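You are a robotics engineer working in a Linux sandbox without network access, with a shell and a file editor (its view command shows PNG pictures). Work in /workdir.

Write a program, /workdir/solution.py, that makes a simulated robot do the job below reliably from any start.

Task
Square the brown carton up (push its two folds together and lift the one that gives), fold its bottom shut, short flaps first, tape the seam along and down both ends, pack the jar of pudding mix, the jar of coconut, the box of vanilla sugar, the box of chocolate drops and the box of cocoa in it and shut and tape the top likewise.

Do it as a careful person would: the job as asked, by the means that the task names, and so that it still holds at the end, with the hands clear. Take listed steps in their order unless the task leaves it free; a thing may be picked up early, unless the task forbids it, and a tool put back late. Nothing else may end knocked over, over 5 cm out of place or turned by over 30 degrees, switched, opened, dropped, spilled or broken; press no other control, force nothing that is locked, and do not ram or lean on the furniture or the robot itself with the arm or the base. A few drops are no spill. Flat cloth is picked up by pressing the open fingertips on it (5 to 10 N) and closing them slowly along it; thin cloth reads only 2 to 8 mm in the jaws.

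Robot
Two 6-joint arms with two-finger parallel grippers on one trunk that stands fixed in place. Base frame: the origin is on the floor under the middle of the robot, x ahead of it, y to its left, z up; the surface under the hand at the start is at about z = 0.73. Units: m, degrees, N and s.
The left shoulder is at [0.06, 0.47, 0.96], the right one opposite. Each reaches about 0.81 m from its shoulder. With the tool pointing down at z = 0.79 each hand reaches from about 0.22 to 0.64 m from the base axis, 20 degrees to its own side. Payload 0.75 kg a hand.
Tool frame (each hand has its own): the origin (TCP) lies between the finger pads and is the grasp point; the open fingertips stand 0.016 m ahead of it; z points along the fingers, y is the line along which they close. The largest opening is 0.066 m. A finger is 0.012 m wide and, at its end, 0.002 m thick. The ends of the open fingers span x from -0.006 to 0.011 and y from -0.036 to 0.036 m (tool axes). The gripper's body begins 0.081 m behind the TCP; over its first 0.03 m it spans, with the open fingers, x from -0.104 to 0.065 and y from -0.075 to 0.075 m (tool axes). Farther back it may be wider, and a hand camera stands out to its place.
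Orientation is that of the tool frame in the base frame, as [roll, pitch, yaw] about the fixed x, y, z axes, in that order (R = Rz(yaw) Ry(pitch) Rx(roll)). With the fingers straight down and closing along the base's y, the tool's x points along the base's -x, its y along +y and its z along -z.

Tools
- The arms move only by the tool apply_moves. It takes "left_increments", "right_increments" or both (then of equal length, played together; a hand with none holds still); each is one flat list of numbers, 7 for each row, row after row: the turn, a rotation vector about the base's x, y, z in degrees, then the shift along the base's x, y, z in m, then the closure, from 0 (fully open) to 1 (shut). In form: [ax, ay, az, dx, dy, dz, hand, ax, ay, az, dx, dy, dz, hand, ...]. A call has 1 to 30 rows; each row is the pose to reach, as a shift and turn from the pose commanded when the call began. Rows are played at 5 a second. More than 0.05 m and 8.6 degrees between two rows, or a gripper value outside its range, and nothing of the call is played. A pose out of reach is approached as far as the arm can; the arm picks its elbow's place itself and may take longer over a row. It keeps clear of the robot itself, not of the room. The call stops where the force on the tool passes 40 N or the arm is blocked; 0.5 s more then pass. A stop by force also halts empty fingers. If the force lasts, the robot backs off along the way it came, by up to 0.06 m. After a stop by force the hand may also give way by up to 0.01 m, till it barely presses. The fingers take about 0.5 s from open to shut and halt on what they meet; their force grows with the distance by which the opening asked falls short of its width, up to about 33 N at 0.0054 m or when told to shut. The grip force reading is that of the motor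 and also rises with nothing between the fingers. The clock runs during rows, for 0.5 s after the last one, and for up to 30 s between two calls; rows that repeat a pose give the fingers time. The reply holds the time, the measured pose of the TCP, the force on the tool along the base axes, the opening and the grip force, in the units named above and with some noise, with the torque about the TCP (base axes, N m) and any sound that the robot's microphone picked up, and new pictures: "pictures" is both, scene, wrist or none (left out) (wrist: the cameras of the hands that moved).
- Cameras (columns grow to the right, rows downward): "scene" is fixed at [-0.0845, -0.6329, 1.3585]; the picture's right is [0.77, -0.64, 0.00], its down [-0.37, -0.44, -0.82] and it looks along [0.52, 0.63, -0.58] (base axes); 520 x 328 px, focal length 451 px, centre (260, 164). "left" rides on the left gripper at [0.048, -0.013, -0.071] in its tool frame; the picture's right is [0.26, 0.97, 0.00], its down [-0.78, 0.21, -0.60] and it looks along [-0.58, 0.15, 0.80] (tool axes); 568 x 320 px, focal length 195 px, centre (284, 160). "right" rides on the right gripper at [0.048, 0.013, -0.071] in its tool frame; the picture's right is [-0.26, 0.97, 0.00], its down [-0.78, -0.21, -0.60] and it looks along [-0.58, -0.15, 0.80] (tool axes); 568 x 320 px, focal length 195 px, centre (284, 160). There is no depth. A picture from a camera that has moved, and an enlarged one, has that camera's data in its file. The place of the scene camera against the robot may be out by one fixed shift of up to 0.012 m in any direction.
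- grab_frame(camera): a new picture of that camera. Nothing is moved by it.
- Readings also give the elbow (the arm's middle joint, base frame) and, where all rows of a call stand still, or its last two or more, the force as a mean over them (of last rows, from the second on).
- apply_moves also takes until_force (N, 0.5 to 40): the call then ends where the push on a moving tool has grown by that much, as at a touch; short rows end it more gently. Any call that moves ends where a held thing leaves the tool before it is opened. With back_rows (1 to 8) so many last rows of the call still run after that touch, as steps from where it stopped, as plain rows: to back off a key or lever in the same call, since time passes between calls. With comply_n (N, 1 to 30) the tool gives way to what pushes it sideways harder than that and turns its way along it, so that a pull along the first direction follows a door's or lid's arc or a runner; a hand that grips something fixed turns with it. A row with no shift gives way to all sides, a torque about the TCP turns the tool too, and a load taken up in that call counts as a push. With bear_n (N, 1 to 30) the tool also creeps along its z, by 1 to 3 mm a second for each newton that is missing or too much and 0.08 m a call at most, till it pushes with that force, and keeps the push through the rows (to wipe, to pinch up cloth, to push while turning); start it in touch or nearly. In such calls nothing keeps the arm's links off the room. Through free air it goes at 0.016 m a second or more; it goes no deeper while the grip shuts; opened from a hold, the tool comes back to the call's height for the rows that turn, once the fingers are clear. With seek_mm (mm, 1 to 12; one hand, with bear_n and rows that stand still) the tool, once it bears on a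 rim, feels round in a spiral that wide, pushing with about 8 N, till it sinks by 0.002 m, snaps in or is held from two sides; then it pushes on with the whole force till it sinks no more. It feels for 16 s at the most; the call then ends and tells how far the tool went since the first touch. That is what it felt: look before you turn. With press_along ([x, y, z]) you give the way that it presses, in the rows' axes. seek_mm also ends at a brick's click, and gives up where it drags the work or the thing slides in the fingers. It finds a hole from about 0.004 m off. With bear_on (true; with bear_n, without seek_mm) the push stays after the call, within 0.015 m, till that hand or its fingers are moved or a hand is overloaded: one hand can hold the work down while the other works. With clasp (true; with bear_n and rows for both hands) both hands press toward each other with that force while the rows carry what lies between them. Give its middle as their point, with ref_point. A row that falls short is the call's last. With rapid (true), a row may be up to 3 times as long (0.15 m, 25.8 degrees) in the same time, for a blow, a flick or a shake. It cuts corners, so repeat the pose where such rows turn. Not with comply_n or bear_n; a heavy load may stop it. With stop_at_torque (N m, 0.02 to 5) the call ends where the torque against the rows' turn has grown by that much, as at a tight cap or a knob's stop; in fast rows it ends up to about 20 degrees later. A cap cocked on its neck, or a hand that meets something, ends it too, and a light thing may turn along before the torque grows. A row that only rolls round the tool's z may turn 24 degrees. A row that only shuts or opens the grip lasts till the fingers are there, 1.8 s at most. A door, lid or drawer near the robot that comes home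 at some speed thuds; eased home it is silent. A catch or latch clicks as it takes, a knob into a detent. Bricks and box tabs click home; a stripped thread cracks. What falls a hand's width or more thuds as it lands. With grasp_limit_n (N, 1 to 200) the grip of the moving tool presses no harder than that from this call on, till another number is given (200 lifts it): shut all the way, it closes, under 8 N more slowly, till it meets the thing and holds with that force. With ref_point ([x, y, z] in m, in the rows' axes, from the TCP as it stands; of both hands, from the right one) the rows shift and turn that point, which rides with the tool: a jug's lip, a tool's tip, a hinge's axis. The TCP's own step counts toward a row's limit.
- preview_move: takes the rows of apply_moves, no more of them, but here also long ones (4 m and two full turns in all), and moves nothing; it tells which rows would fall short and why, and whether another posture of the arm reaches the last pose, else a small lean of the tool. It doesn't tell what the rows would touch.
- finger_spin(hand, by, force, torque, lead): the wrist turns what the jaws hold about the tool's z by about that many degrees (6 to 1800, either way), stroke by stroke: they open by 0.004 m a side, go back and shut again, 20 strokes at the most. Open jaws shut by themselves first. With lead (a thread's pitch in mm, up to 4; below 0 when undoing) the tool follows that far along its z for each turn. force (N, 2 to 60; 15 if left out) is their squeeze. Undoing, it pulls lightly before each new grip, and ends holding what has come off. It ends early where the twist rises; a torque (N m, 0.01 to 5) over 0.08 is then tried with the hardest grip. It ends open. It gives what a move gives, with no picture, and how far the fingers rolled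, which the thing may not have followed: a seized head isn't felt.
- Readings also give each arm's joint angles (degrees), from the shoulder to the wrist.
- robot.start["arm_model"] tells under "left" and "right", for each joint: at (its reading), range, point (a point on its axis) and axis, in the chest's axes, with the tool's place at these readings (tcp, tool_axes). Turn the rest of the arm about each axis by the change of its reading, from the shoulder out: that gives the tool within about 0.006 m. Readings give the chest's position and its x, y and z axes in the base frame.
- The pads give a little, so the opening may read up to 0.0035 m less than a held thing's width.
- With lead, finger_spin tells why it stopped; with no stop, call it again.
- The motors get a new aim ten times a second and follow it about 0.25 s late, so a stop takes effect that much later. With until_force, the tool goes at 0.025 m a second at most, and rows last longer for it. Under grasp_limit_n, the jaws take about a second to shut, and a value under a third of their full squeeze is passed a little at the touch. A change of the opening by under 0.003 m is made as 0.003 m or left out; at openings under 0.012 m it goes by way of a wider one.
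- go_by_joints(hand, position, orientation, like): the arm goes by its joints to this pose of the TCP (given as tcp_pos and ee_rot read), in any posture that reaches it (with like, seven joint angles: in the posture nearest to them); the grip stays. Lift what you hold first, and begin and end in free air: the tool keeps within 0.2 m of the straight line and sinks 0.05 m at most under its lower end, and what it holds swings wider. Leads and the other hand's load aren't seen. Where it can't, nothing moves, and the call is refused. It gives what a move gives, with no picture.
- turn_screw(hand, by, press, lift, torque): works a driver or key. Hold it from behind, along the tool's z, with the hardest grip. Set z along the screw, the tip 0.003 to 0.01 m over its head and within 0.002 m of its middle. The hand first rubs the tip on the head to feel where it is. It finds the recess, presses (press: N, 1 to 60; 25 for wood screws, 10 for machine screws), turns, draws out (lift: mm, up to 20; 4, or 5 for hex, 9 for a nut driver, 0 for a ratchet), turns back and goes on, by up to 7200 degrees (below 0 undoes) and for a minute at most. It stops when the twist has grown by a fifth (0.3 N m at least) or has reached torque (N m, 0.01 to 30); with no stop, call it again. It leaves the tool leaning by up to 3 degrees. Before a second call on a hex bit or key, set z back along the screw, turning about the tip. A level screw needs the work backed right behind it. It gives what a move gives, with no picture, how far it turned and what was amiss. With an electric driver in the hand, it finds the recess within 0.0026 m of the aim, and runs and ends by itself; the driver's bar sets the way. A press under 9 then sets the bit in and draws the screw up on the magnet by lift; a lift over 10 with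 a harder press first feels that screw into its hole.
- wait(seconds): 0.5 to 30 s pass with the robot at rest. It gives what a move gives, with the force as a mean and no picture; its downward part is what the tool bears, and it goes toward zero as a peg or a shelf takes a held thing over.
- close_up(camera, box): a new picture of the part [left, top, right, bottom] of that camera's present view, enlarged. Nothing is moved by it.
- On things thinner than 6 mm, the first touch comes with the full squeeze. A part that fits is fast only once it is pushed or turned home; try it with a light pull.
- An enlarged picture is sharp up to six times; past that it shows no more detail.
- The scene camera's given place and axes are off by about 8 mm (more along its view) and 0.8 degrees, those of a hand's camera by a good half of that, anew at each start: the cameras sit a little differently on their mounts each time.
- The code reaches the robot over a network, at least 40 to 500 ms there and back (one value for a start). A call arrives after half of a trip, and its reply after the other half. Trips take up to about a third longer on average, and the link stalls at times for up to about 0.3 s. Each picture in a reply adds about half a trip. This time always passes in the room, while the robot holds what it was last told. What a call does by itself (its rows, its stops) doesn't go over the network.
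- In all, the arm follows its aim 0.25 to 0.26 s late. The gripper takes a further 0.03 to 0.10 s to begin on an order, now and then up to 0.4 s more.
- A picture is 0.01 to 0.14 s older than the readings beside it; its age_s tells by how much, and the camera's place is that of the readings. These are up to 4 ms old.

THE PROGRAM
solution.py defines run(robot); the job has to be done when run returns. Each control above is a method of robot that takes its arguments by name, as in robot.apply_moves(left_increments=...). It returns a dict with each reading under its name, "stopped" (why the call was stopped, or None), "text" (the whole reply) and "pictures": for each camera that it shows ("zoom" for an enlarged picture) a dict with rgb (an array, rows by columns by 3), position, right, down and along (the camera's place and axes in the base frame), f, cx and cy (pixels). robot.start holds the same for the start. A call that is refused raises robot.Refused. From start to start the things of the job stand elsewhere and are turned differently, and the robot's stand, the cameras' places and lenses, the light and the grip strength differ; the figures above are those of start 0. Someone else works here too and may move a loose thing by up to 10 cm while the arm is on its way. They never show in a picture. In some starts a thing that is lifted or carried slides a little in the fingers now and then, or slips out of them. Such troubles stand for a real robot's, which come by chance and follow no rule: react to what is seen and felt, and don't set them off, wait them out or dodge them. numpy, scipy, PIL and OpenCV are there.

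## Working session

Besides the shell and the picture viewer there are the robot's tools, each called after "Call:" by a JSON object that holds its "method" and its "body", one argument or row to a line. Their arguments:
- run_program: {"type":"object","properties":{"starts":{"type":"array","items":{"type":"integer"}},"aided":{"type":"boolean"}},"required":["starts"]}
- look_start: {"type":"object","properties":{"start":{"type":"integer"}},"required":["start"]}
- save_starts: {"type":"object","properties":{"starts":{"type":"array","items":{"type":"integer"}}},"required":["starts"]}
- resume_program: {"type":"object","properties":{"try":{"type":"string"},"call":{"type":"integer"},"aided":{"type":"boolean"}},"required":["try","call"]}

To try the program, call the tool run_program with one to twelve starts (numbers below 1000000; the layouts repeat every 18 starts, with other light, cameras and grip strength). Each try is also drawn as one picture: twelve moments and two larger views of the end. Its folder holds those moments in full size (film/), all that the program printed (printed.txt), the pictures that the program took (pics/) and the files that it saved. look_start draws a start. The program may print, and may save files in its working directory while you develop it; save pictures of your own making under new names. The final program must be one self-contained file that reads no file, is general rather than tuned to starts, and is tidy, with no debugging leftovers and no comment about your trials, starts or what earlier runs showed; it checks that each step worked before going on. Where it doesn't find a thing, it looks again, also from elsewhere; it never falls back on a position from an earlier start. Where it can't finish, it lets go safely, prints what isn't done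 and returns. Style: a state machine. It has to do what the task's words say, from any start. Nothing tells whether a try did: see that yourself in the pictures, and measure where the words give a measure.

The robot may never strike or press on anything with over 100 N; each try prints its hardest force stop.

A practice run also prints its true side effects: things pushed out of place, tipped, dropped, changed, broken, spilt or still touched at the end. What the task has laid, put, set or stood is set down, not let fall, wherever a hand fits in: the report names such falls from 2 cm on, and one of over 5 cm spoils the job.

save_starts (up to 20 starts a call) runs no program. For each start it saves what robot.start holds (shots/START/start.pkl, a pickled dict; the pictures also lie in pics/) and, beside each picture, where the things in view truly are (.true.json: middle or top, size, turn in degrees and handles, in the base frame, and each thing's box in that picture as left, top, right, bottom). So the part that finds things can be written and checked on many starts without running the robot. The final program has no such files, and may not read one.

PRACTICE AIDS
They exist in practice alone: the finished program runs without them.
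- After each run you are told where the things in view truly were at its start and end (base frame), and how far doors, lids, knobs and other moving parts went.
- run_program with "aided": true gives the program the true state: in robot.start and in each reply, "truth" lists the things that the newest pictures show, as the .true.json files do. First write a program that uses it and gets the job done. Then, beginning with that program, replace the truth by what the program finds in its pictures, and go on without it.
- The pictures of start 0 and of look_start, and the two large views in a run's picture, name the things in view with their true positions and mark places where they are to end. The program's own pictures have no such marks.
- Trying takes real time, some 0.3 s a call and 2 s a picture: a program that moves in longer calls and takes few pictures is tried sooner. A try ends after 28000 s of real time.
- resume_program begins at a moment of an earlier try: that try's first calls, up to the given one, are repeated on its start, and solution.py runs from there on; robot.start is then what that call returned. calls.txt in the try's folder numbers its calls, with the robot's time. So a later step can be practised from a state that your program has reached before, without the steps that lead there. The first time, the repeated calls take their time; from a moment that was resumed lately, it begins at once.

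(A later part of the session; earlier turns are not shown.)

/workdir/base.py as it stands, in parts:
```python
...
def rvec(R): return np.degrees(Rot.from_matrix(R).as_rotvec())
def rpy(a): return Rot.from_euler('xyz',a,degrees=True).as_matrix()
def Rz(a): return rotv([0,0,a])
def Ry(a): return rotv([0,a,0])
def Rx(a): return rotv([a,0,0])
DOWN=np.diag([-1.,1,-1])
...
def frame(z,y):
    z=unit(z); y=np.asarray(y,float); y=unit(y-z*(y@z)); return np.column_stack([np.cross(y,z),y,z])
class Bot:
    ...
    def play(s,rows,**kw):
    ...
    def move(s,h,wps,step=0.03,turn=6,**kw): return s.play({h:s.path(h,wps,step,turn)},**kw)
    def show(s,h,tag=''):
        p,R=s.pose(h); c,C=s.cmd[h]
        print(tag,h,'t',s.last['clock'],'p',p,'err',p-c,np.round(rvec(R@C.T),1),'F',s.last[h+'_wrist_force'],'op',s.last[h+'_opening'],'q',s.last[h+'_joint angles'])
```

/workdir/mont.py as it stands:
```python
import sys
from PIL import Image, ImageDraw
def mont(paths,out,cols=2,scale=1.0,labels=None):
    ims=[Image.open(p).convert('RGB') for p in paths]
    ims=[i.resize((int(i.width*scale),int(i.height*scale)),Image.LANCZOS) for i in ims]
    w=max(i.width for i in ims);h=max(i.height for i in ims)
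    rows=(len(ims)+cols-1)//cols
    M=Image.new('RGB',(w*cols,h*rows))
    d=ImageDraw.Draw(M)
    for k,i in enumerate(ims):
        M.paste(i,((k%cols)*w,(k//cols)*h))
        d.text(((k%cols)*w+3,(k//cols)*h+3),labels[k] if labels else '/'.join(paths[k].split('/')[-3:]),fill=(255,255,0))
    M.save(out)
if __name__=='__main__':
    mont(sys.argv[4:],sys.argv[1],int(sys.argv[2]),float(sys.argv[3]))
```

View /workdir/view/a.png

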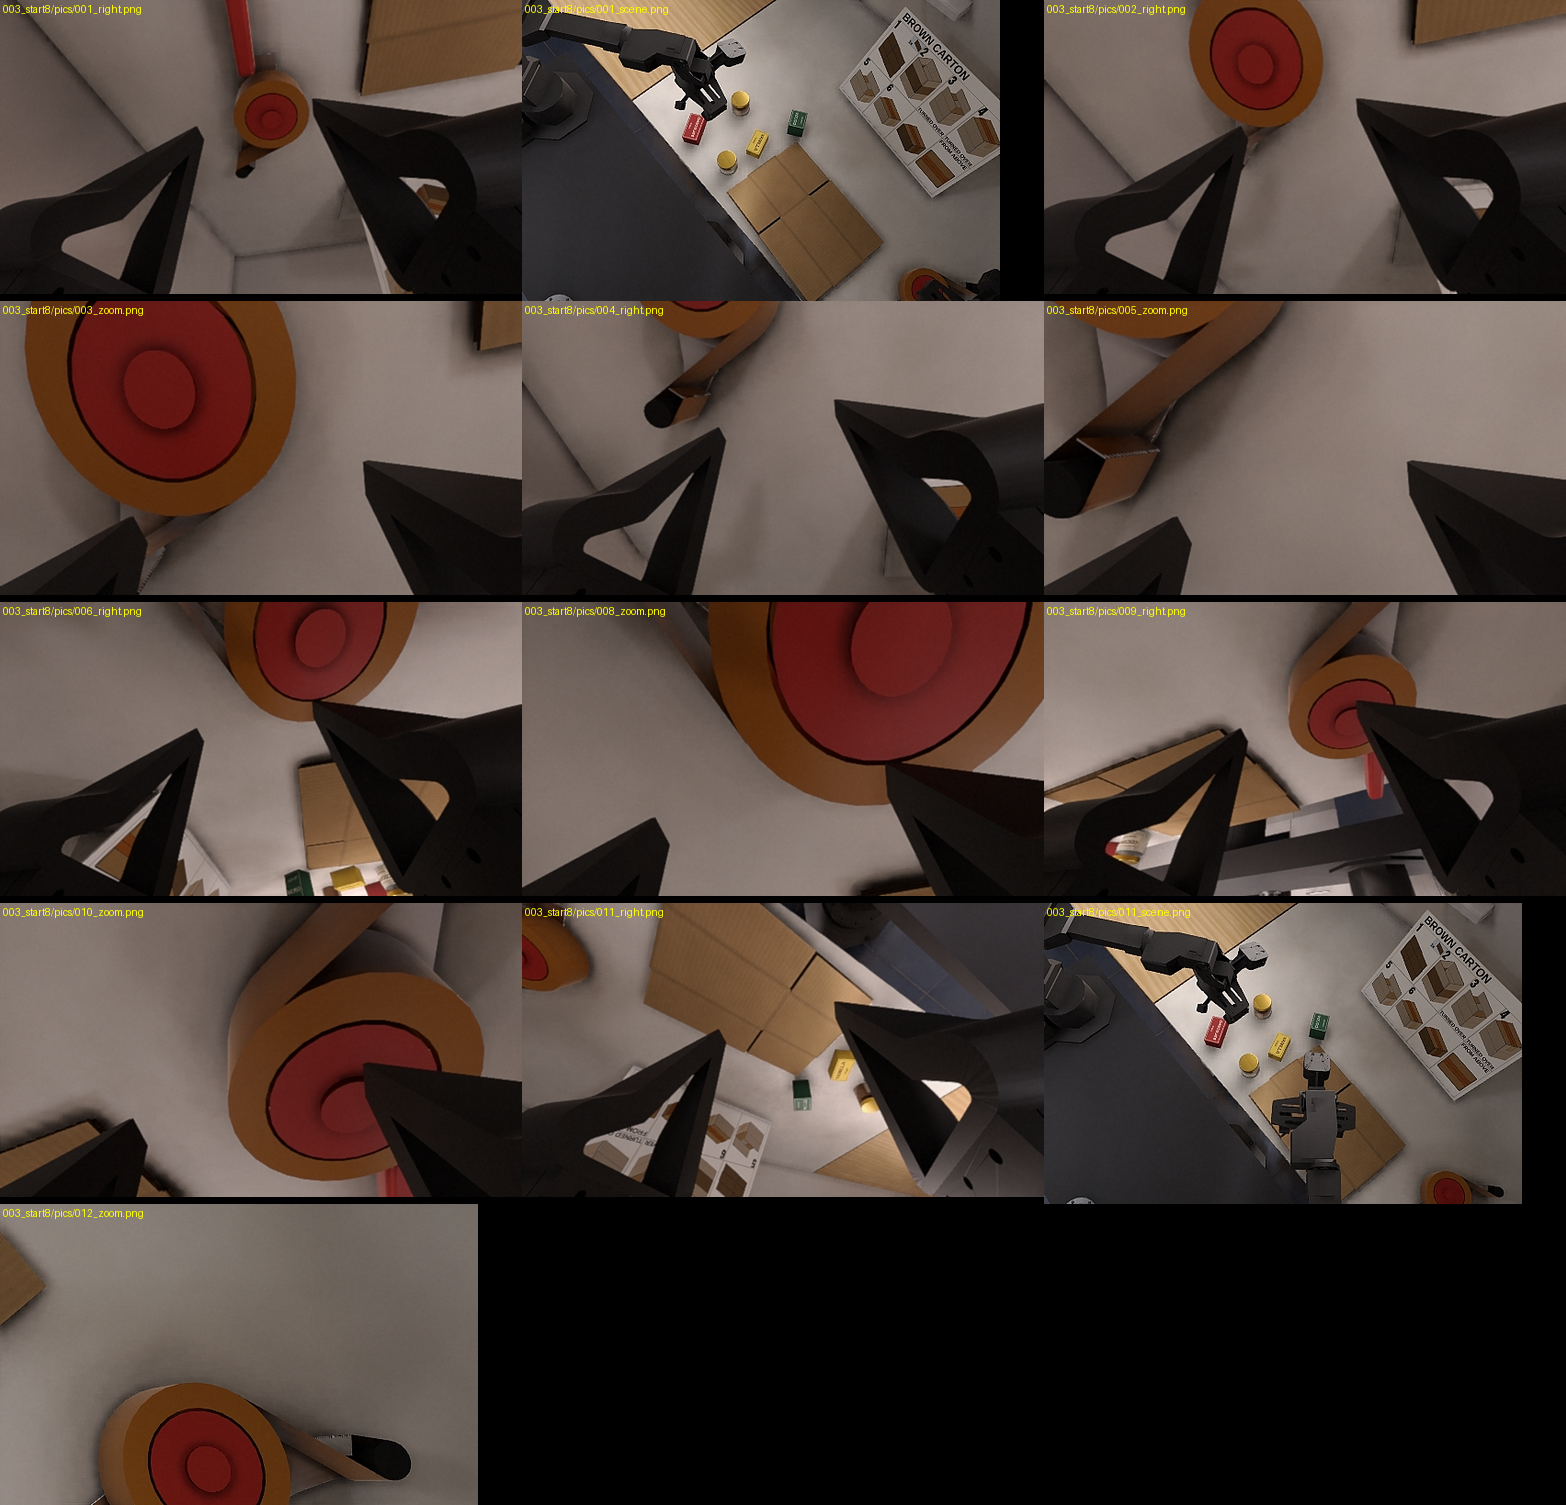

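```bash
cd /workdir; cat > vis.py <<'E'
import numpy as np, json, cv2
from PIL import Image, ImageDraw
def load(path):
    path=path.replace('.png','')
    c=json.load(open(path+'.json')); c['rgb']=np.array(Image.open(path+'.png').convert('RGB'))
    for k in ('position','right','down','along'): c[k]=np.array(c[k],float)
    return c
def proj(c,P):
    d=np.asarray(P,float)-c['position']; z=d@c['along']
    return np.stack([c['cx']+c['f']*(d@c['right'])/z,c['cy']+c['f']*(d@c['down'])/z],-1)
def ray(c,u,v): 
    d=c['along']+c['right']*(u-c['cx'])/c['f']+c['down']*(v-c['cy'])/c['f']; return d/np.linalg.norm(d)
def hit(c,u,v,z):
    d=ray(c,u,v); return c['position']+d*(z-c['position'][2])/d[2]
def ortho(c,o,ex,ey,xr,yr,res=0.0005,grid=0.01,gain=1.0):
    xs=np.arange(xr[0],xr[1],res); ys=np.arange(yr[1],yr[0],-res)
    X,Y=np.meshgrid(xs,ys); P=np.asarray(o)+X[...,None]*np.asarray(ex)+Y[...,None]*np.asarray(ey)
    uv=proj(c,P).astype(np.float32)-0.5
    im=cv2.remap(c['rgb'],uv[...,0],uv[...,1],cv2.INTER_CUBIC)
    im=Image.fromarray(np.clip(im*gain,0,255).astype(np.uint8)); d=ImageDraw.Draw(im,'RGBA')
    if grid:
        for x in np.arange(np.ceil(xr[0]/grid),xr[1]/grid)*grid:
            u=(x-xr[0])/res; m=round(x/grid)%5==0; d.line([u,0,u,im.height],fill=(0,255,255,110 if m else 40))
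            if m: d.text((u+2,2),'%.0f'%(x*1000),fill=(255,255,0))
        for y in np.arange(np.ceil(yr[0]/grid),yr[1]/grid)*grid:
            v=(yr[1]-y)/res; m=round(y/grid)%5==0; d.line([0,v,im.width,v],fill=(0,255,255,110 if m else 40))
            if m: d.text((2,v+2),'%.0f'%(y*1000),fill=(255,255,0))
    return im
E
cat > solution.py <<'E'
import sys; sys.path.insert(0,'/workdir')
from base import *
def zoom(robot,pic,P,half):
    d=np.asarray(P)-pic['position']; z=d@pic['along']; u=pic['cx']+pic['f']*(d@pic['right'])/z; v=pic['cy']+pic['f']*(d@pic['down'])/z
    h=half*pic['f']/z; H,W=pic['rgb'].shape[:2]
    box=[int(max(0,u-h*1.6)),int(max(0,v-h)),int(min(W,u+h*1.6)),int(min(H,v+h))]
    try: robot.close_up(camera=[k for k in ('scene','right') if (k=='scene')==(W==520)][0],box=box)
    except robot.Refused as e: print(e)
def run(robot):
    b=Bot(robot)
    c=np.array([0.426,-0.463,0.759]); G=Rz(10)
    head=c+G@[0.135,-0.02,0]
    r=b.move('right',[([0.3,-0.2,1.0],DOWN)],pictures='both')
    sc=r['pictures']['scene']
    zoom(robot,sc,c,0.17); zoom(robot,sc,head,0.06)
    for tgt,yaw,el,dist in [(head,0,75,0.2),(c,0,85,0.28),(c+G@[-0.07,0,0],0,80,0.22),(head,-70,45,0.17),(head,80,45,0.17)]:
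        # look direction 15 deg above optical centre
        a=Rz(yaw)@np.array([np.cos(np.radians(el)),0,-np.sin(np.radians(el))])
        R=Rz(yaw)@Ry(-(90-el)+15)@DOWN
        p=tgt-a*dist-R@[0.048,0.013,-0.071]
        r=b.move('right',[(p,R)],pictures='wrist'); b.show('right')
        zoom(robot,r['pictures']['right'],tgt,0.06 if tgt is head else 0.12)
E
```

```text
(no output)
```

Call:
{"method": "run_program", "body": {
  "starts": [10]
}}

```text
start 10: the program ran to its end; ended at 20 s after 13 calls; force stops 0; side effects: none; picture: runs/004_start10/film.png
truly, at the start (base frame, m): brown carton middle [0.32, -0.133, 0.732], turned -74.0 degrees; jar of pudding mix middle [0.298, 0.097, 0.763], turned -29.0 degrees; brown carton inside top [0.277, -0.145, 0.808], turned -74.0 degrees; jar of coconut middle [0.477, 0.241, 0.763], turned 162.0 degrees; box of vanilla sugar middle [0.518, 0.142, 0.748], turned 174.0 degrees; box of chocolate drops middle [0.368, 0.21, 0.749], turned 81.0 degrees; box of cocoa middle [0.458, 0.059, 0.761], turned 12.0 degrees; brown carton left wall middle [0.31, -0.1, 0.738], turned to 2.0 degrees (shut 90.0, open 0.0); brown carton left top flap middle [0.392, -0.077, 0.738], turned to 0.0 degrees (shut 90.0, open 0.0); brown carton left bottom flap middle [0.228, -0.122, 0.738], turned to 0.0 degrees (shut 90.0, open 0.0); brown carton front top flap middle [0.405, -0.11, 0.732], turned to 0.0 degrees (shut 90.0, open 0.0); brown carton front bottom flap middle [0.234, -0.157, 0.732], turned to 0.0 degrees (shut 90.0, open 0.0); brown carton back wall middle [0.36, -0.278, 0.741], turned to 178.0 degrees (shut 90.0, open 0.0); brown carton back top flap middle [0.445, -0.254, 0.741], turned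 to 0.0 degrees (shut 90.0, open 0.0); brown carton back bottom flap middle [0.274, -0.302, 0.741], turned to 0.0 degrees (shut 90.0, open 0.0); red tape gun middle [0.426, -0.463, 0.759], turned 10.0 degrees
truly, at the end (base frame, m): brown carton middle [0.32, -0.133, 0.732], turned -74.0 degrees; jar of pudding mix middle [0.298, 0.097, 0.763], turned -29.0 degrees; brown carton inside top [0.277, -0.145, 0.808], turned -74.0 degrees; jar of coconut middle [0.477, 0.241, 0.763], turned 162.0 degrees; box of vanilla sugar middle [0.518, 0.142, 0.748], turned 174.0 degrees; box of chocolate drops middle [0.368, 0.21, 0.749], turned 81.0 degrees; box of cocoa middle [0.458, 0.059, 0.761], turned 12.0 degrees; red tape gun middle [0.426, -0.463, 0.759], turned 10.0 degrees; brown carton back top flap middle [0.445, -0.254, 0.741], turned to 0.0 degrees (shut 90.0, open 0.0); brown carton back wall middle [0.36, -0.278, 0.741], turned to 178.0 degrees (shut 90.0, open 0.0); brown carton back bottom flap middle [0.274, -0.302, 0.741], turned to 0.0 degrees (shut 90.0, open 0.0); brown carton left top flap middle [0.392, -0.077, 0.738], turned to 0.0 degrees (shut 90.0, open 0.0); brown carton left wall middle [0.31, -0.1, 0.738], turned to 2.0 degrees (shut 90.0, open 0.0); brown carton front top flap middle [0.405, -0.11, 0.732], turned to 0.0 degrees (shut 90.0, open 0.0); brown carton left bottom flap middle [0.228, -0.122, 0.738], turned to 0.0 degrees (shut 90.0, open 0.0); carton leaflet middle [0.76, -0.147, 0.863], turned -88.0 degrees
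truly, parts that move: brown carton left wall turns from 90 (shut) to 0 (open) degrees: 2 at the start, 2 to 2 on the way, 2 at the end; brown carton left top flap turns from 90 (shut) to 0 (open) degrees: 0 at the start, 0 to 0 on the way, 0 at the end; brown carton left bottom flap turns from 90 (shut) to 0 (open) degrees: 0 at the start, 0 to 0 on the way, 0 at the end; brown carton front top flap turns from 90 (shut) to 0 (open) degrees: 0 at the start, 0 to 0 on the way, 0 at the end; brown carton front bottom flap turns from 90 (shut) to 0 (open) degrees: 0 at the start, 0 to 0 on the way, 0 at the end; brown carton back wall turns from 90 (shut) to 0 (open) degrees: 178 at the start, 178 to 178 on the way, 178 at the end; brown carton back top flap turns from 90 (shut) to 0 (open) degrees: 0 at the start, 0 to 0 on the way, 0 at the end; brown carton back bottom flap turns from 90 (shut) to 0 (open) degrees: 0 at the start, 0 to 0 on the way, 0 at the end
 right t 5.5 p [ 0.5537 -0.4701  0.8817] err [-0.005   0.0022  0.0005] [ 0.9  0.2 -0. ] F [-17.4, 0.4, -3.1] op 0.0659 q [-0.4, 32.5, 0.0, 76.8, 0.9, 70.9, -0.7]
 right t 7.5 p [ 0.44   -0.4742  0.9547] err [ 0.0035  0.0018 -0.005 ] [ 1.1  0.8 -0.1] F [15.5, 1.5, 0.2] op 0.0659 q [-1.1, 14.0, 0.0, 92.7, 0.9, 84.2, -1.3]
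 right t 9.5 p [ 0.3602 -0.4868  0.9016] err [-0.0003  0.0014  0.0009] [1.  0.9 0.1] F [12.2, -0.8, -1.3] op 0.0659 q [-3.6, 1.4, 0.0, 120.4, 0.7, 64.2, -4.1]
 right t 13.2 p [ 0.5308 -0.4247  0.8433] err [-0.0047 -0.0015  0.0016] [-0.3 -0.   0.3] F [-13.4, -6.2, 0.6] op 0.0659 q [17.8, 31.9, 0.0, 92.1, -35.5, 60.0, 106.6]
 right t 19.3 p [ 0.5636 -0.5016  0.8433] err [-0.0041  0.0024  0.0016] [1.  1.6 0. ] F [-16.8, 5.1, 1.1] op 0.0659 q [-15.1, 40.6, 0.0, 75.9, 32.3, 71.4, -107.5]
```

```bash
cd /workdir; python3 - <<'E'
import glob
from vis import *
from base import Rz
from mont import mont
fs=sorted(glob.glob('runs/004_start10/pics/*zoom.png')); print(fs)
out=[]
for i,f in enumerate(fs):
    im=np.array(Image.open(f)).astype(float); im=255*(im/255)**0.65
    Image.fromarray(im.astype(np.uint8)).save(f'view/t{i}.png'); out.append(f'view/t{i}.png')
mont(out[1:],'view/a.png',3,0.92)
c=np.array([0.426,-0.463,0.783]); G=Rz(10)
ims=[ortho(load(f),c,G[:,0],G[:,1],(-0.17,0.17),(-0.08,0.08),res=0.0004,gain=1.6) for f in (fs[0],fs[2],fs[3])]
M=Image.new('RGB',(ims[0].width,ims[0].height*3))
for i,m in enumerate(ims): M.paste(m,(0,i*m.height))
M.save('view/b.png')
E
```

```text
['runs/004_start10/pics/002_zoom.png', 'runs/004_start10/pics/003_zoom.png', 'runs/004_start10/pics/005_zoom.png', 'runs/004_start10/pics/008_zoom.png', 'runs/004_start10/pics/010_zoom.png', 'runs/004_start10/pics/013_zoom.png', 'runs/004_start10/pics/016_zoom.png']
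```

View /workdir/view/a.png

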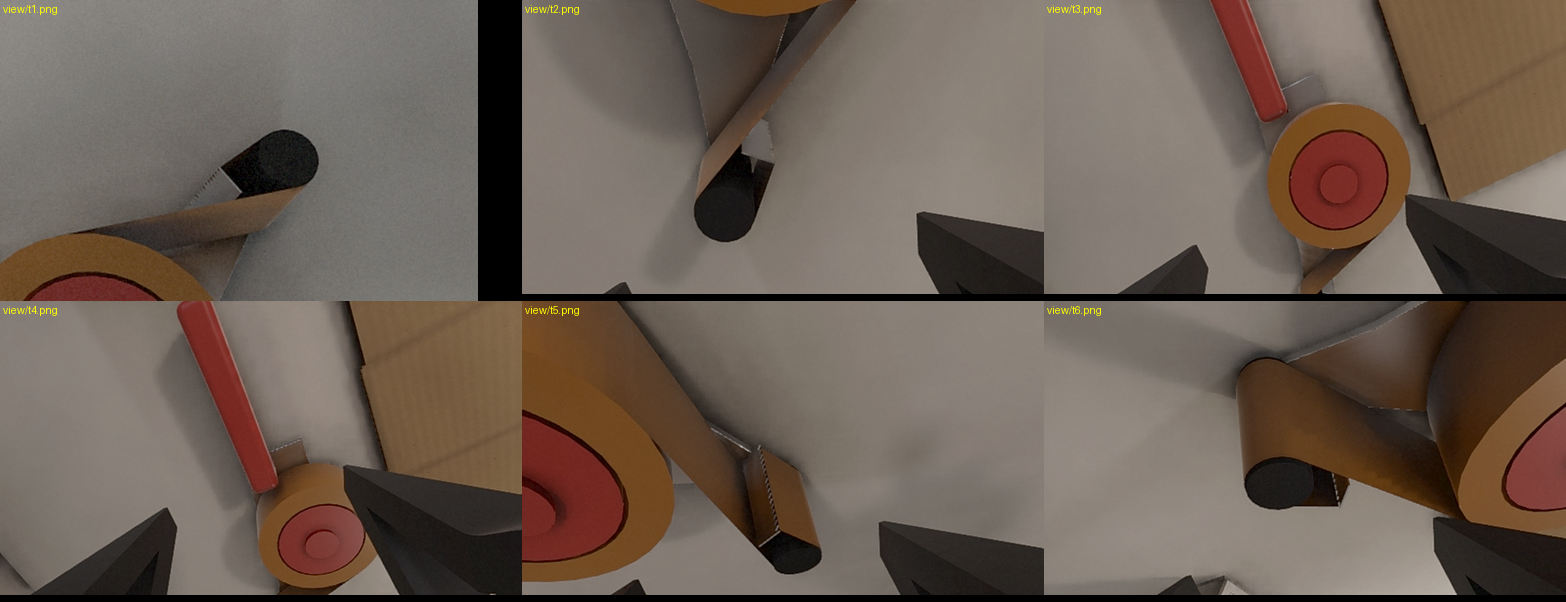

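View /workdir/view/b.png

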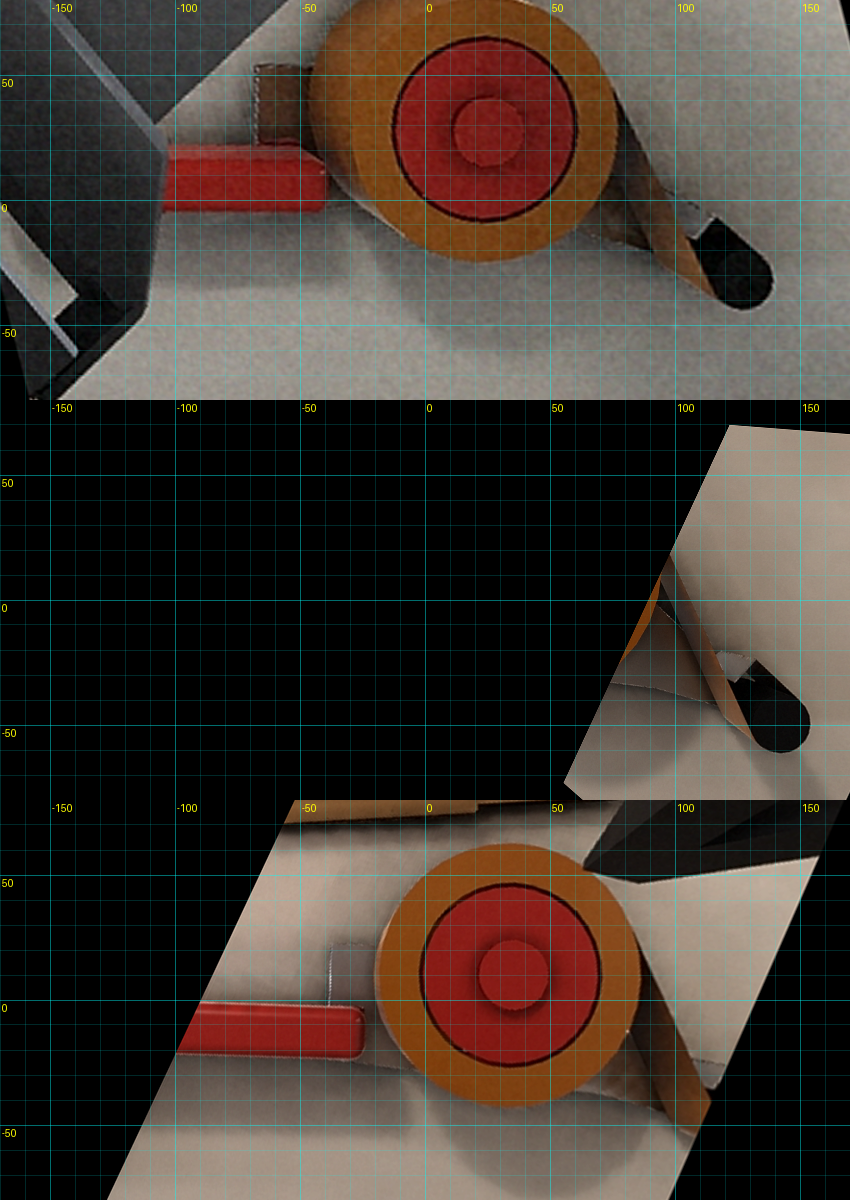

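```bash
cd /workdir; cat > kin.py <<'E'
from base import *
LU,OFF,LF,LT=0.305941,11.3099,0.3,0.1997
LIM=np.array([[-175,175],[-104,70],[2,178],[-175,175],[-105,126],[-175,175]],float)
SG={'left':-1,'right':1}
SH={'left':np.array([0.06,0.47,0.96]),'right':np.array([0.06,-0.47,0.96])}
T0=np.array([[0,0,1],[0,1,0],[-1,0,0]],float)   # tool axes in the last link's axes
def fk(h,q,full=False):
    s=SG[h]; R=Rz(s*q[0]); e=SH[h]+R@Ry(q[1]+OFF)@[0,0,LU]
    R=R@Ry(q[1]+q[2]-90); w=e+R@[LF,0,0]
    R=R@Rx(s*q[3])@Ry(q[4])@Rx(s*q[5]); p=w+R@[LT,0,0]
    return (p,R@T0,e,w) if full else (p,R@T0)
def ik(h,p,R,near=None,flip=None):
    s=SG[h]; w=np.asarray(p)-R[:,2]*LT-SH[h]; r=np.hypot(w[0],w[1]); d=np.linalg.norm(w)
    if d>LU+LF-1e-4: return None
    hd=np.degrees(np.arctan2(w[1],w[0]))
    a=np.degrees(np.arccos((LU**2+d*d-LF**2)/(2*LU*d))); b=np.degrees(np.arccos((LU**2+LF**2-d*d)/(2*LU*LF)))
    q2=np.degrees(np.arctan2(r,w[2]))-a-OFF; q3=180-b+OFF
    M=(Rz(hd)@Ry(q2+q3-90)).T@R@T0.T
    q5=np.degrees(np.arccos(np.clip(M[0,0],-1,1))); q4=np.degrees(np.arctan2(M[1,0],-M[2,0])); q6=np.degrees(np.arctan2(M[0,1],M[0,2]))
    wrap=lambda a:(a+180)%360-180
    c=[np.array([s*hd,q2,q3,s*q4,q5,s*q6]),np.array([s*hd,q2,q3,wrap(s*q4+180),-q5,wrap(s*q6+180)])]
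    if flip is not None: return c[flip]
    if near is None: return min(c,key=lambda q:abs(q[3]))
    for q in c: q[[3,5]]=near[[3,5]]+wrap(q[[3,5]]-near[[3,5]])
    return min(c,key=lambda q:np.abs(q-near).sum())
def margin(q): return -99 if q is None else float(min((q-LIM[:,0]).min(),(LIM[:,1]-q).min()))
def q6(r,h): q=r[h+'_joint angles']; return np.array([q[0],q[1],*q[3:]])
E
python3 - <<'E'
from kin import *
for s in (0,1,15):
    d=pickle.load(open(f'shots/{s}/start.pkl','rb'))
    for h in SG:
        a=d['arm_model'][h]['at']; q=np.array(a[:2]+a[3:]); p,R=fk(h,q)
        print(h,q,p-d[h+'_tcp_pos'],rvec(R@rpy(d[h+'_ee_rot']).T),ik(h,p,R)-q)
print(ik('right',np.array([0.5308,-0.4247,0.8433]),Rz(-70)@Ry(-30)@DOWN))
E
```

```text
left [ 60.67  18.99  60.49   0.   101.23  60.63] [ 0.0002 -0.0004  0.    ] [ 0.0188  0.0482 -0.0382] [ 0. -0.  0. -0.  0.  0.]
right [42.96 17.22 82.07  0.09 81.34 42.88] [0.0001 0.0002 0.0001] [0.0364 0.0221 0.064 ] [ 0.  0.  0. -0. -0.  0.]
left [-26.19   6.08 106.61  -0.15  69.4  -26.15] [ 0.0002  0.0002 -0.0001] [ 0.0028  0.0371 -0.0289] [-0. -0.  0.  0. -0. -0.]
right [30.19  0.39 88.77  0.09 91.5  30.05] [ 0.0004  0.0002 -0.    ] [0.0474 0.0164 0.04  ] [ 0.  0. -0.  0.  0.  0.]
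left [-42.6    2.46  86.21  -0.05  93.48 -42.56] [0.0002 0.0003 0.0001] [-0.0177  0.0173 -0.0774] [ 0. -0. -0.  0.  0.  0.]
right [44.45 23.35 77.55 -0.06 79.75 44.35] [ 0.0004  0.0003 -0.0004] [0.0034 0.0236 0.0092] [0. 0. 0. 0. 0. 0.]
[ 17.6733  31.8076  92.0358 -35.2087  60.0549 106.7181]
```

```bash
cd /workdir; cat >> base.py <<'E'
def tr(r,pat='carton',short=True):
    out=[]
    for t in r.get('truth',[]):
        if pat in t['name'] and 'inside' not in t['name'] and 'leaflet' not in t['name']:
            n=''.join(w[0] if w not in('back','bottom') else w[:2] for w in t['name'].replace('brown carton','').split()) or 'C'
            out.append(f"{n}={t['now']:.0f}" if 'now' in t else f"{n}:{t['centre']} yaw {t.get('yaw')} tilt {t.get('tilt')}")
    return ' '.join(sorted(out))
def thing(r,name):
    for t in r.get('truth',[]):
        if t['name']==name: return t
E
cat > solution.py <<'E'
import sys; sys.path.insert(0,'/workdir')
from kin import *
def run(robot):
    b=Bot(robot)
    t=thing(robot.start,'brown carton inside'); G=Rz(t['yaw']+90); u,v,z=G.T
    C=np.array([*t['top'][:2],0.73])+0.045*u
    RL=frame(-v*np.sin(np.radians(45))-z*np.cos(np.radians(45)),u)
    def tip(p,R): return (p-R[:,2]*0.016,R)
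    def RR(b): return frame(v*np.sin(np.radians(b))-z*np.cos(np.radians(b)),v)
    pl=C+v*0.125+z*0.008
    L=b.path('left',[(*tip(pl+z*0.12,RL),0.3)])
    pr=C-v*0.275
    Rr=b.path('right',[(*tip(pr+z*0.1,RR(45)),1)])
    b.play({'left':L,'right':Rr})
    L=b.path('left',[tip(pl+z*0.01,RL),tip(pl-z*0.002,RL)],0.02); Rr=b.path('right',[tip(pr+z*0.015,RR(45)),tip(pr-z*0.002,RR(45))],0.02)
    r=b.play({'left':L,'right':Rr},pictures='both'); b.show('left'); b.show('right'); print(tr(r))
    r=b.move('right',[tip(C-v*0.24-z*0.001,RR(45))],0.005,pictures='both'); b.show('left'); b.show('right'); print(tr(r))
    H=C-v*0.11
    for th0,th1 in ((2,14),(14,40),(40,70),(70,90)):
        w=[tip(H+0.130*(-v*np.cos(np.radians(a))+z*np.sin(np.radians(a))),RR(45+max(0,a-30)*0.4)) for a in np.linspace(th0,th1,8)]
        r=b.move('right',w,pictures='both'); b.show('right',th1); print(tr(r))
    r=b.move('right',[(b.cmd['right'][0]-v*0.06,None)],0.01,pictures='scene'); print(tr(r))
    robot.wait(seconds=5); r=robot.grab_frame(camera='scene'); print(tr(r))
E
```

```text
(no output)
```

Call:
{"method": "run_program", "body": {
  "starts": [4],
  "aided": true
}}

```text
start 4: the program ran to its end; ended at 29 s after 10 calls; force stops 3, the hardest at 49 N; side effects: none; picture: runs/005_start4/film.png
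truly, at the start (base frame, m): brown carton middle [0.397, -0.267, 0.732], turned -94.0 degrees; jar of pudding mix middle [0.28, 0.176, 0.763], turned 153.0 degrees; brown carton inside top [0.352, -0.264, 0.808], turned -94.0 degrees; jar of coconut middle [0.367, 0.196, 0.763], turned 3.0 degrees; box of vanilla sugar middle [0.393, 0.018, 0.748], turned -107.0 degrees; box of chocolate drops middle [0.465, 0.025, 0.749], turned 101.0 degrees; box of cocoa middle [0.558, 0.048, 0.761], turned 88.0 degrees; brown carton left wall middle [0.399, -0.232, 0.738], turned to 2.0 degrees (shut 90.0, open 0.0); brown carton front bottom flap middle [0.308, -0.261, 0.732], turned to 0.0 degrees (shut 90.0, open 0.0); brown carton left bottom flap middle [0.314, -0.226, 0.738], turned to 0.0 degrees (shut 90.0, open 0.0); brown carton back wall middle [0.387, -0.416, 0.741], turned to 178.0 degrees (shut 90.0, open 0.0); brown carton back bottom flap middle [0.298, -0.41, 0.741], turned to 0.0 degrees (shut 90.0, open 0.0); brown carton left top flap middle [0.484, -0.237, 0.738], turned to 0.0 degrees (shut 90.0, open 0.0); brown carton front top flap middle [0.485, -0.273, 0.732], turned to 0.0 degrees (shut 90.0, open 0.0); brown carton back top flap middle [0.475, -0.422, 0.741], turned to 0.0 degrees (shut 90.0, open 0.0); carton leaflet middle [0.704, -0.29, 0.863], turned -90.0 degrees
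truly, at the end (base frame, m): brown carton middle [0.397, -0.267, 0.732], turned -94.0 degrees; jar of pudding mix middle [0.28, 0.176, 0.763], turned 153.0 degrees; brown carton inside top [0.352, -0.264, 0.808], turned -94.0 degrees; jar of coconut middle [0.367, 0.196, 0.763], turned 3.0 degrees; box of vanilla sugar middle [0.393, 0.018, 0.748], turned -107.0 degrees; box of chocolate drops middle [0.465, 0.025, 0.749], turned 101.0 degrees; box of cocoa middle [0.558, 0.048, 0.761], turned 88.0 degrees; brown carton left wall middle [0.399, -0.232, 0.738], turned to 2.0 degrees (shut 90.0, open 0.0); brown carton back wall middle [0.387, -0.416, 0.741], turned to 178.0 degrees (shut 90.0, open 0.0); brown carton left bottom flap middle [0.314, -0.226, 0.738], turned to 0.0 degrees (shut 90.0, open 0.0); brown carton left top flap middle [0.484, -0.237, 0.738], turned to 0.0 degrees (shut 90.0, open 0.0); brown carton back bottom flap middle [0.298, -0.41, 0.741], turned to 0.0 degrees (shut 90.0, open 0.0); brown carton back top flap middle [0.475, -0.422, 0.741], turned to 0.0 degrees (shut 90.0, open 0.0); brown carton front bottom flap middle [0.308, -0.261, 0.732], turned to 0.0 degrees (shut 90.0, open 0.0); brown carton front top flap middle [0.485, -0.273, 0.732], turned to 0.0 degrees (shut 90.0, open 0.0); red tape gun middle [0.417, -0.603, 0.759], turned 1.0 degrees
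truly, parts that move: brown carton left wall turns from 90 (shut) to 0 (open) degrees: 2 at the start, 2 to 2 on the way, 2 at the end; brown carton front bottom flap turns from 90 (shut) to 0 (open) degrees: 0 at the start, 0 to 0 on the way, 0 at the end; brown carton left bottom flap turns from 90 (shut) to 0 (open) degrees: 0 at the start, 0 to 0 on the way, 0 at the end; brown carton back wall turns from 90 (shut) to 0 (open) degrees: 178 at the start, 178 to 178 on the way, 178 at the end; brown carton back bottom flap turns from 90 (shut) to 0 (open) degrees: 0 at the start, 0 to 0 on the way, 0 at the end; brown carton left top flap turns from 90 (shut) to 0 (open) degrees: 0 at the start, 0 to 0 on the way, 0 at the end; brown carton front top flap turns from 90 (shut) to 0 (open) degrees: 0 at the start, 0 to 0 on the way, 0 at the end; brown carton back top flap turns from 90 (shut) to 0 (open) degrees: 0 at the start, 0 to 0 on the way, 0 at the end
STOP stopped in row 7 (right hand): the force on the tool passed its limit at 45 N (the readings are from after the stop); the commanded pose is now the measured one
 left t 6.5 p [ 0.3997 -0.1238  0.7617] err [0. 0. 0.] [0. 0. 0.] F [12.3, -16.8, -10.2] op 0.046 q [52.0, 68.1, 0.0, 43.6, 44.8, 43.9, -68.8]
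 right t 6.5 p [ 0.386  -0.5567  0.7766] err [0. 0. 0.] [0. 0. 0.] F [8.2, -5.7, -0.1] op 0.0 q [-36.4, 35.0, 0.0, 112.6, 42.7, 65.4, -62.7]
C:[0.397, -0.267, 0.732] yaw -94.0 tilt 0 babof=0 batf=0 baw=178 lbof=0 ltf=0 lw=2 rtf=-0 rw=2
STOP stopped in row 9 (right hand): the force on the tool passed its limit at 49 N (the readings are from after the stop); the commanded pose is now the measured one
 left t 9.5 p [ 0.3999 -0.1235  0.7634] err [0.0002 0.0003 0.0017] [-0.  -0.1 -0.2] F [4.3, -5.3, -0.4] op 0.046 q [52.0, 67.9, 0.0, 43.6, 44.7, 44.0, -68.9]
 right t 9.5 p [ 0.3907 -0.5503  0.7729] err [0. 0. 0.] [0. 0. 0.] F [-5.4, 6.0, 4.0] op 0.0 q [-34.8, 34.2, 0.0, 114.1, 44.2, 61.9, -61.8]
C:[0.397, -0.267, 0.732] yaw -94.0 tilt 0 babof=0 batf=0 baw=178 lbof=0 ltf=0 lw=2 rtf=-0 rw=2
STOP stopped in row 4 (right hand): the force on the tool passed its limit at 47 N (the readings are from after the stop); the commanded pose is now the measured one
14 right t 11.2 p [ 0.3945 -0.5453  0.772 ] err [0. 0. 0.] [0. 0. 0.] F [-4.8, 3.9, 5.8] op 0.0 q [-33.8, 34.1, 0.0, 114.4, 45.0, 61.0, -61.4]
C:[0.397, -0.267, 0.732] yaw -94.0 tilt 0 babof=0 batf=0 baw=178 lbof=0 ltf=0 lw=2 rtf=-0 rw=2
40 right t 14.3 p [ 0.3817 -0.4909  0.8187] err [ 0.0003 -0.0026 -0.0054] [-0.2  0.2  0. ] F [7.8, -4.3, -7.4] op 0.0 q [-28.7, 27.1, 0.0, 119.3, 47.3, 68.1, -57.1]
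C:[0.397, -0.267, 0.732] yaw -94.0 tilt 0 babof=0 batf=0 baw=178 lbof=0 ltf=0 lw=2 rbof=-0 rw=2
70 right t 17.1 p [ 0.3865 -0.4398  0.8546] err [ 0.0014 -0.0046 -0.0053] [-0.5  0.3 -0.5] F [9.3, -5.3, -8.5] op 0.0 q [-24.5, 25.4, 0.0, 121.9, 57.5, 75.4, -58.1]
C:[0.397, -0.267, 0.732] yaw -94.0 tilt 0 babof=0 batf=0 baw=178 fbof=0 ftf=0 lbof=0 ltf=0 lw=2
90 right t 19.9 p [ 0.3911 -0.3962  0.8678] err [ 0.0029 -0.0044  0.0021] [-0.7 -0.9 -0.4] F [1.8, -2.0, 4.5] op 0.0 q [-19.4, 26.4, 0.0, 124.0, 66.7, 78.3, -61.9]
C:[0.397, -0.267, 0.732] yaw -94.0 tilt 0 babof=0 batf=0 baw=178 fbof=0 ftf=0 lbof=0 ltf=0 lw=2
C:[0.397, -0.267, 0.732] yaw -94.0 tilt 0 babof=0 batf=0 baw=178 fbof=0 ftf=0 lbof=0 ltf=0 lw=2
C:[0.397, -0.267, 0.732] yaw -94.0 tilt 0 babof=0 batf=0 baw=178 fbof=0 ftf=0 lbof=0 ltf=0 lw=2
```

```bash
cd /workdir; python3 mont.py view/a.png 3 0.92 $(ls runs/005_start4/pics/*.png | grep -v 000_ | head -6)
```

```text
(no output)
```

View /workdir/view/a.png

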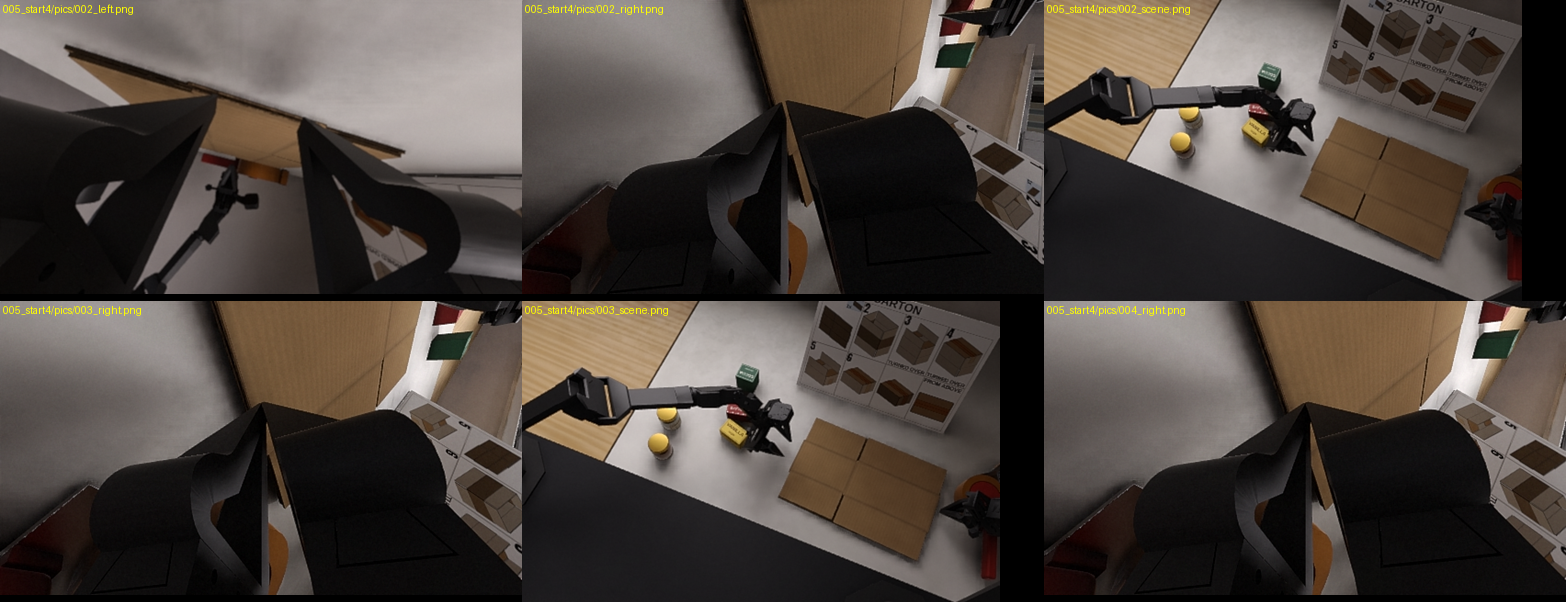

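```bash
cd /workdir; cat > solution.py <<'E'
import sys; sys.path.insert(0,'/workdir')
from kin import *
def run(robot):
    b=Bot(robot)
    t=thing(robot.start,'brown carton inside'); G=Rz(t['yaw']+90); u,v,z=G.T
    C=np.array([*t['top'][:2],0.73])+0.045*u
    RL=frame(-v*np.sin(np.radians(45))-z*np.cos(np.radians(45)),u)
    def tip(p,R): return (p-R[:,2]*0.016,R)
    def rt(p,R): return (p-R@[0,-0.033,0.016],R)
    def RR(b): return frame(v*np.sin(np.radians(b))-z*np.cos(np.radians(b)),v)
    pl=C+v*0.125+z*0.008-u*0.02
    L=b.path('left',[(*tip(pl+z*0.12,RL),0.3)])
    C=C-u*0.03
    pr=C-v*0.275
    Rr=b.path('right',[(*rt(pr+z*0.1,RR(20)),0)])
    b.play({'left':L,'right':Rr})
    L=b.path('left',[tip(pl+z*0.01,RL),tip(pl-z*0.004,RL)],0.02); Rr=b.path('right',[rt(pr+z*0.015,RR(20)),rt(pr-z*0.002,RR(20))],0.02)
    r=b.play({'left':L,'right':Rr},pictures='both'); b.show('left'); b.show('right'); print(tr(r))
    r=b.move('right',[rt(C-v*0.24-z*0.001,RR(20))],0.005,pictures='both'); b.show('left'); b.show('right'); print(tr(r))
    H=C-v*0.11
    for th0,th1 in ((2,14),(14,40),(40,70),(70,90)):
        w=[rt(H+0.130*(-v*np.cos(np.radians(a))+z*np.sin(np.radians(a))),RR(20+max(0,a-20)*0.4)) for a in np.linspace(th0,th1,8)]
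        r=b.move('right',w,pictures='both'); b.show('right',th1); print(tr(r))
    r=b.move('right',[(b.cmd['right'][0]-v*0.06,None)],0.01,pictures='scene'); print(tr(r))
    robot.wait(seconds=5); r=robot.grab_frame(camera='scene'); print(tr(r))
E
```

```text
(no output)
```

Call:
{"method": "run_program", "body": {
  "starts": [4],
  "aided": true
}}

```text
start 4: the program ran to its end; ended at 29 s after 10 calls; force stops 0; side effects: carton left is still touched; picture: runs/006_start4/film.png
truly, at the start (base frame, m): brown carton middle [0.397, -0.267, 0.732], turned -94.0 degrees; jar of pudding mix middle [0.28, 0.176, 0.763], turned 153.0 degrees; brown carton inside top [0.352, -0.264, 0.808], turned -94.0 degrees; jar of coconut middle [0.367, 0.196, 0.763], turned 3.0 degrees; box of vanilla sugar middle [0.393, 0.018, 0.748], turned -107.0 degrees; box of chocolate drops middle [0.465, 0.025, 0.749], turned 101.0 degrees; box of cocoa middle [0.558, 0.048, 0.761], turned 88.0 degrees; brown carton left wall middle [0.399, -0.232, 0.738], turned to 2.0 degrees (shut 90.0, open 0.0); brown carton front bottom flap middle [0.308, -0.261, 0.732], turned to 0.0 degrees (shut 90.0, open 0.0); brown carton left bottom flap middle [0.314, -0.226, 0.738], turned to 0.0 degrees (shut 90.0, open 0.0); brown carton back wall middle [0.387, -0.416, 0.741], turned to 178.0 degrees (shut 90.0, open 0.0); brown carton back bottom flap middle [0.298, -0.41, 0.741], turned to 0.0 degrees (shut 90.0, open 0.0); brown carton left top flap middle [0.484, -0.237, 0.738], turned to 0.0 degrees (shut 90.0, open 0.0); brown carton front top flap middle [0.485, -0.273, 0.732], turned to 0.0 degrees (shut 90.0, open 0.0); brown carton back top flap middle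 [0.475, -0.422, 0.741], turned to 0.0 degrees (shut 90.0, open 0.0); carton leaflet middle [0.704, -0.29, 0.863], turned -90.0 degrees
truly, at the end (base frame, m): brown carton middle [0.403, -0.244, 0.732], turned -96.0 degrees; jar of pudding mix middle [0.28, 0.176, 0.763], turned 153.0 degrees; brown carton inside top [0.358, -0.239, 0.808], turned -96.0 degrees; jar of coconut middle [0.367, 0.196, 0.763], turned 3.0 degrees; box of vanilla sugar middle [0.393, 0.018, 0.748], turned -107.0 degrees; box of chocolate drops middle [0.465, 0.025, 0.749], turned 101.0 degrees; box of cocoa middle [0.558, 0.048, 0.761], turned 88.0 degrees; brown carton left wall middle [0.406, -0.209, 0.738], turned to 2.0 degrees (shut 90.0, open 0.0); brown carton left bottom flap middle [0.322, -0.2, 0.738], turned to 0.0 degrees (shut 90.0, open 0.0); brown carton front bottom flap middle [0.314, -0.234, 0.732], turned to 0.0 degrees (shut 90.0, open 0.0); brown carton left top flap middle [0.491, -0.218, 0.738], turned to 0.0 degrees (shut 90.0, open 0.0); brown carton back wall middle [0.387, -0.393, 0.741], turned to 178.0 degrees (shut 90.0, open 0.0); brown carton back bottom flap middle [0.299, -0.383, 0.741], turned to 0.0 degrees (shut 90.0, open 0.0); brown carton front top flap middle [0.491, -0.253, 0.732], turned to 0.0 degrees (shut 90.0, open 0.0); brown carton back top flap middle [0.475, -0.402, 0.741], turned to 0.0 degrees (shut 90.0, open 0.0); red tape gun middle [0.404, -0.631, 0.759], turned 10.0 degrees
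truly, parts that move: brown carton left wall turns from 90 (shut) to 0 (open) degrees: 2 at the start, 2 to 2 on the way, 2 at the end; brown carton front bottom flap turns from 90 (shut) to 0 (open) degrees: 0 at the start, 0 to 0 on the way, 0 at the end; brown carton left bottom flap turns from 90 (shut) to 0 (open) degrees: 0 at the start, 0 to 0 on the way, 0 at the end; brown carton back wall turns from 90 (shut) to 0 (open) degrees: 178 at the start, 178 to 178 on the way, 178 at the end; brown carton back bottom flap turns from 90 (shut) to 0 (open) degrees: 0 at the start, 0 to 0 on the way, 0 at the end; brown carton left top flap turns from 90 (shut) to 0 (open) degrees: 0 at the start, 0 to 0 on the way, 0 at the end; brown carton front top flap turns from 90 (shut) to 0 (open) degrees: 0 at the start, 0 to 0 on the way, 0 at the end; brown carton back top flap turns from 90 (shut) to 0 (open) degrees: 0 at the start, 0 to 0 on the way, 0 at the end
 left t 6.5 p [ 0.3806 -0.1243  0.748 ] err [-0.0058  0.0055  0.0027] [ 0.4  1.4 -1.3] F [-12.9, 16.3, 9.0] op 0.0458 q [53.4, 66.3, 0.0, 50.7, 50.1, 38.9, -74.8]
 right t 6.5 p [ 0.3516 -0.5145  0.7608] err [ 0.002  -0.0006  0.0065] [ 0.4 -0.8 -0.3] F [2.3, -1.8, 4.8] op 0.0659 q [-21.9, 22.3, 0.0, 130.6, 33.5, 37.7, -46.3]
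C:[0.397, -0.267, 0.732] yaw -94.0 tilt 0 babof=0 batf=0 baw=178 fbof=0 lbof=0 ltf=0 lw=2 rbof=-0
 left t 9.4 p [ 0.3817 -0.1245  0.748 ] err [-0.0047  0.0053  0.0027] [ 0.3  1.3 -1.1] F [-10.1, 12.5, 8.0] op 0.0458 q [53.4, 66.4, 0.0, 50.4, 50.3, 38.8, -74.9]
 right t 9.4 p [ 0.3529 -0.4817  0.7577] err [ 0.0009 -0.0027  0.0024] [ 0.5 -0.4 -0.4] F [7.1, -5.7, 2.5] op 0.0659 q [-15.9, 22.2, 0.0, 132.3, 36.7, 35.1, -43.7]
C:[0.402, -0.247, 0.732] yaw -95.0 tilt 0 babof=0 batf=0 baw=178 fbof=0 ftf=0 lbof=0 ltf=0 lw=2
14 right t 12.1 p [ 0.3491 -0.4745  0.7843] err [-0.0032  0.0006 -0.0035] [ 0.7  0.4 -0.5] F [7.5, -2.6, -7.9] op 0.0659 q [-14.7, 16.8, 0.0, 132.9, 32.9, 39.6, -37.5]
C:[0.402, -0.243, 0.732] yaw -96.0 tilt 0 babof=0 batf=0 baw=178 fbof=0 ftf=0 lbof=0 ltf=0 lw=2
40 right t 14.8 p [ 0.3465 -0.451   0.838 ] err [-0.0074  0.0015 -0.0052] [ 0.5  1.5 -0.1] F [-1.9, 2.3, -8.7] op 0.0659 q [-15.0, 9.0, 0.0, 132.0, 35.8, 52.2, -36.2]
C:[0.402, -0.243, 0.732] yaw -96.0 tilt 0 babof=0 batf=0 baw=178 fbof=0 ftf=0 lbof=0 ltf=0 lw=2
70 right t 17.6 p [ 0.3524 -0.4054  0.8807] err [-0.0048 -0.0012 -0.0049] [ 0.2  1.4 -0.7] F [0.4, 0.0, -7.5] op 0.0659 q [-12.6, 5.5, 0.0, 131.5, 46.7, 60.9, -37.6]
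C:[0.403, -0.243, 0.732] yaw -96.0 tilt 0 babof=0 batf=0 baw=178 fbof=0 ftf=0 lbof=0 ltf=0 lw=2
90 right t 20.3 p [ 0.3605 -0.367   0.8979] err [ 0.0005 -0.0024  0.0027] [-0.2 -0.3 -0.9] F [4.1, -2.2, 4.4] op 0.0659 q [-8.8, 5.4, 0.0, 132.0, 56.5, 62.5, -40.8]
C:[0.403, -0.243, 0.732] yaw -96.0 tilt 0 babof=0 batf=0 baw=178 fbof=0 ftf=0 lbof=0 ltf=0 lw=2
C:[0.403, -0.244, 0.732] yaw -96.0 tilt 0 babof=0 batf=0 baw=178 fbof=0 ftf=0 lbof=0 ltf=0 lw=2
C:[0.403, -0.244, 0.732] yaw -96.0 tilt 0 babof=0 batf=0 baw=178 fbof=0 ftf=0 lbof=0 ltf=0 lw=2
```

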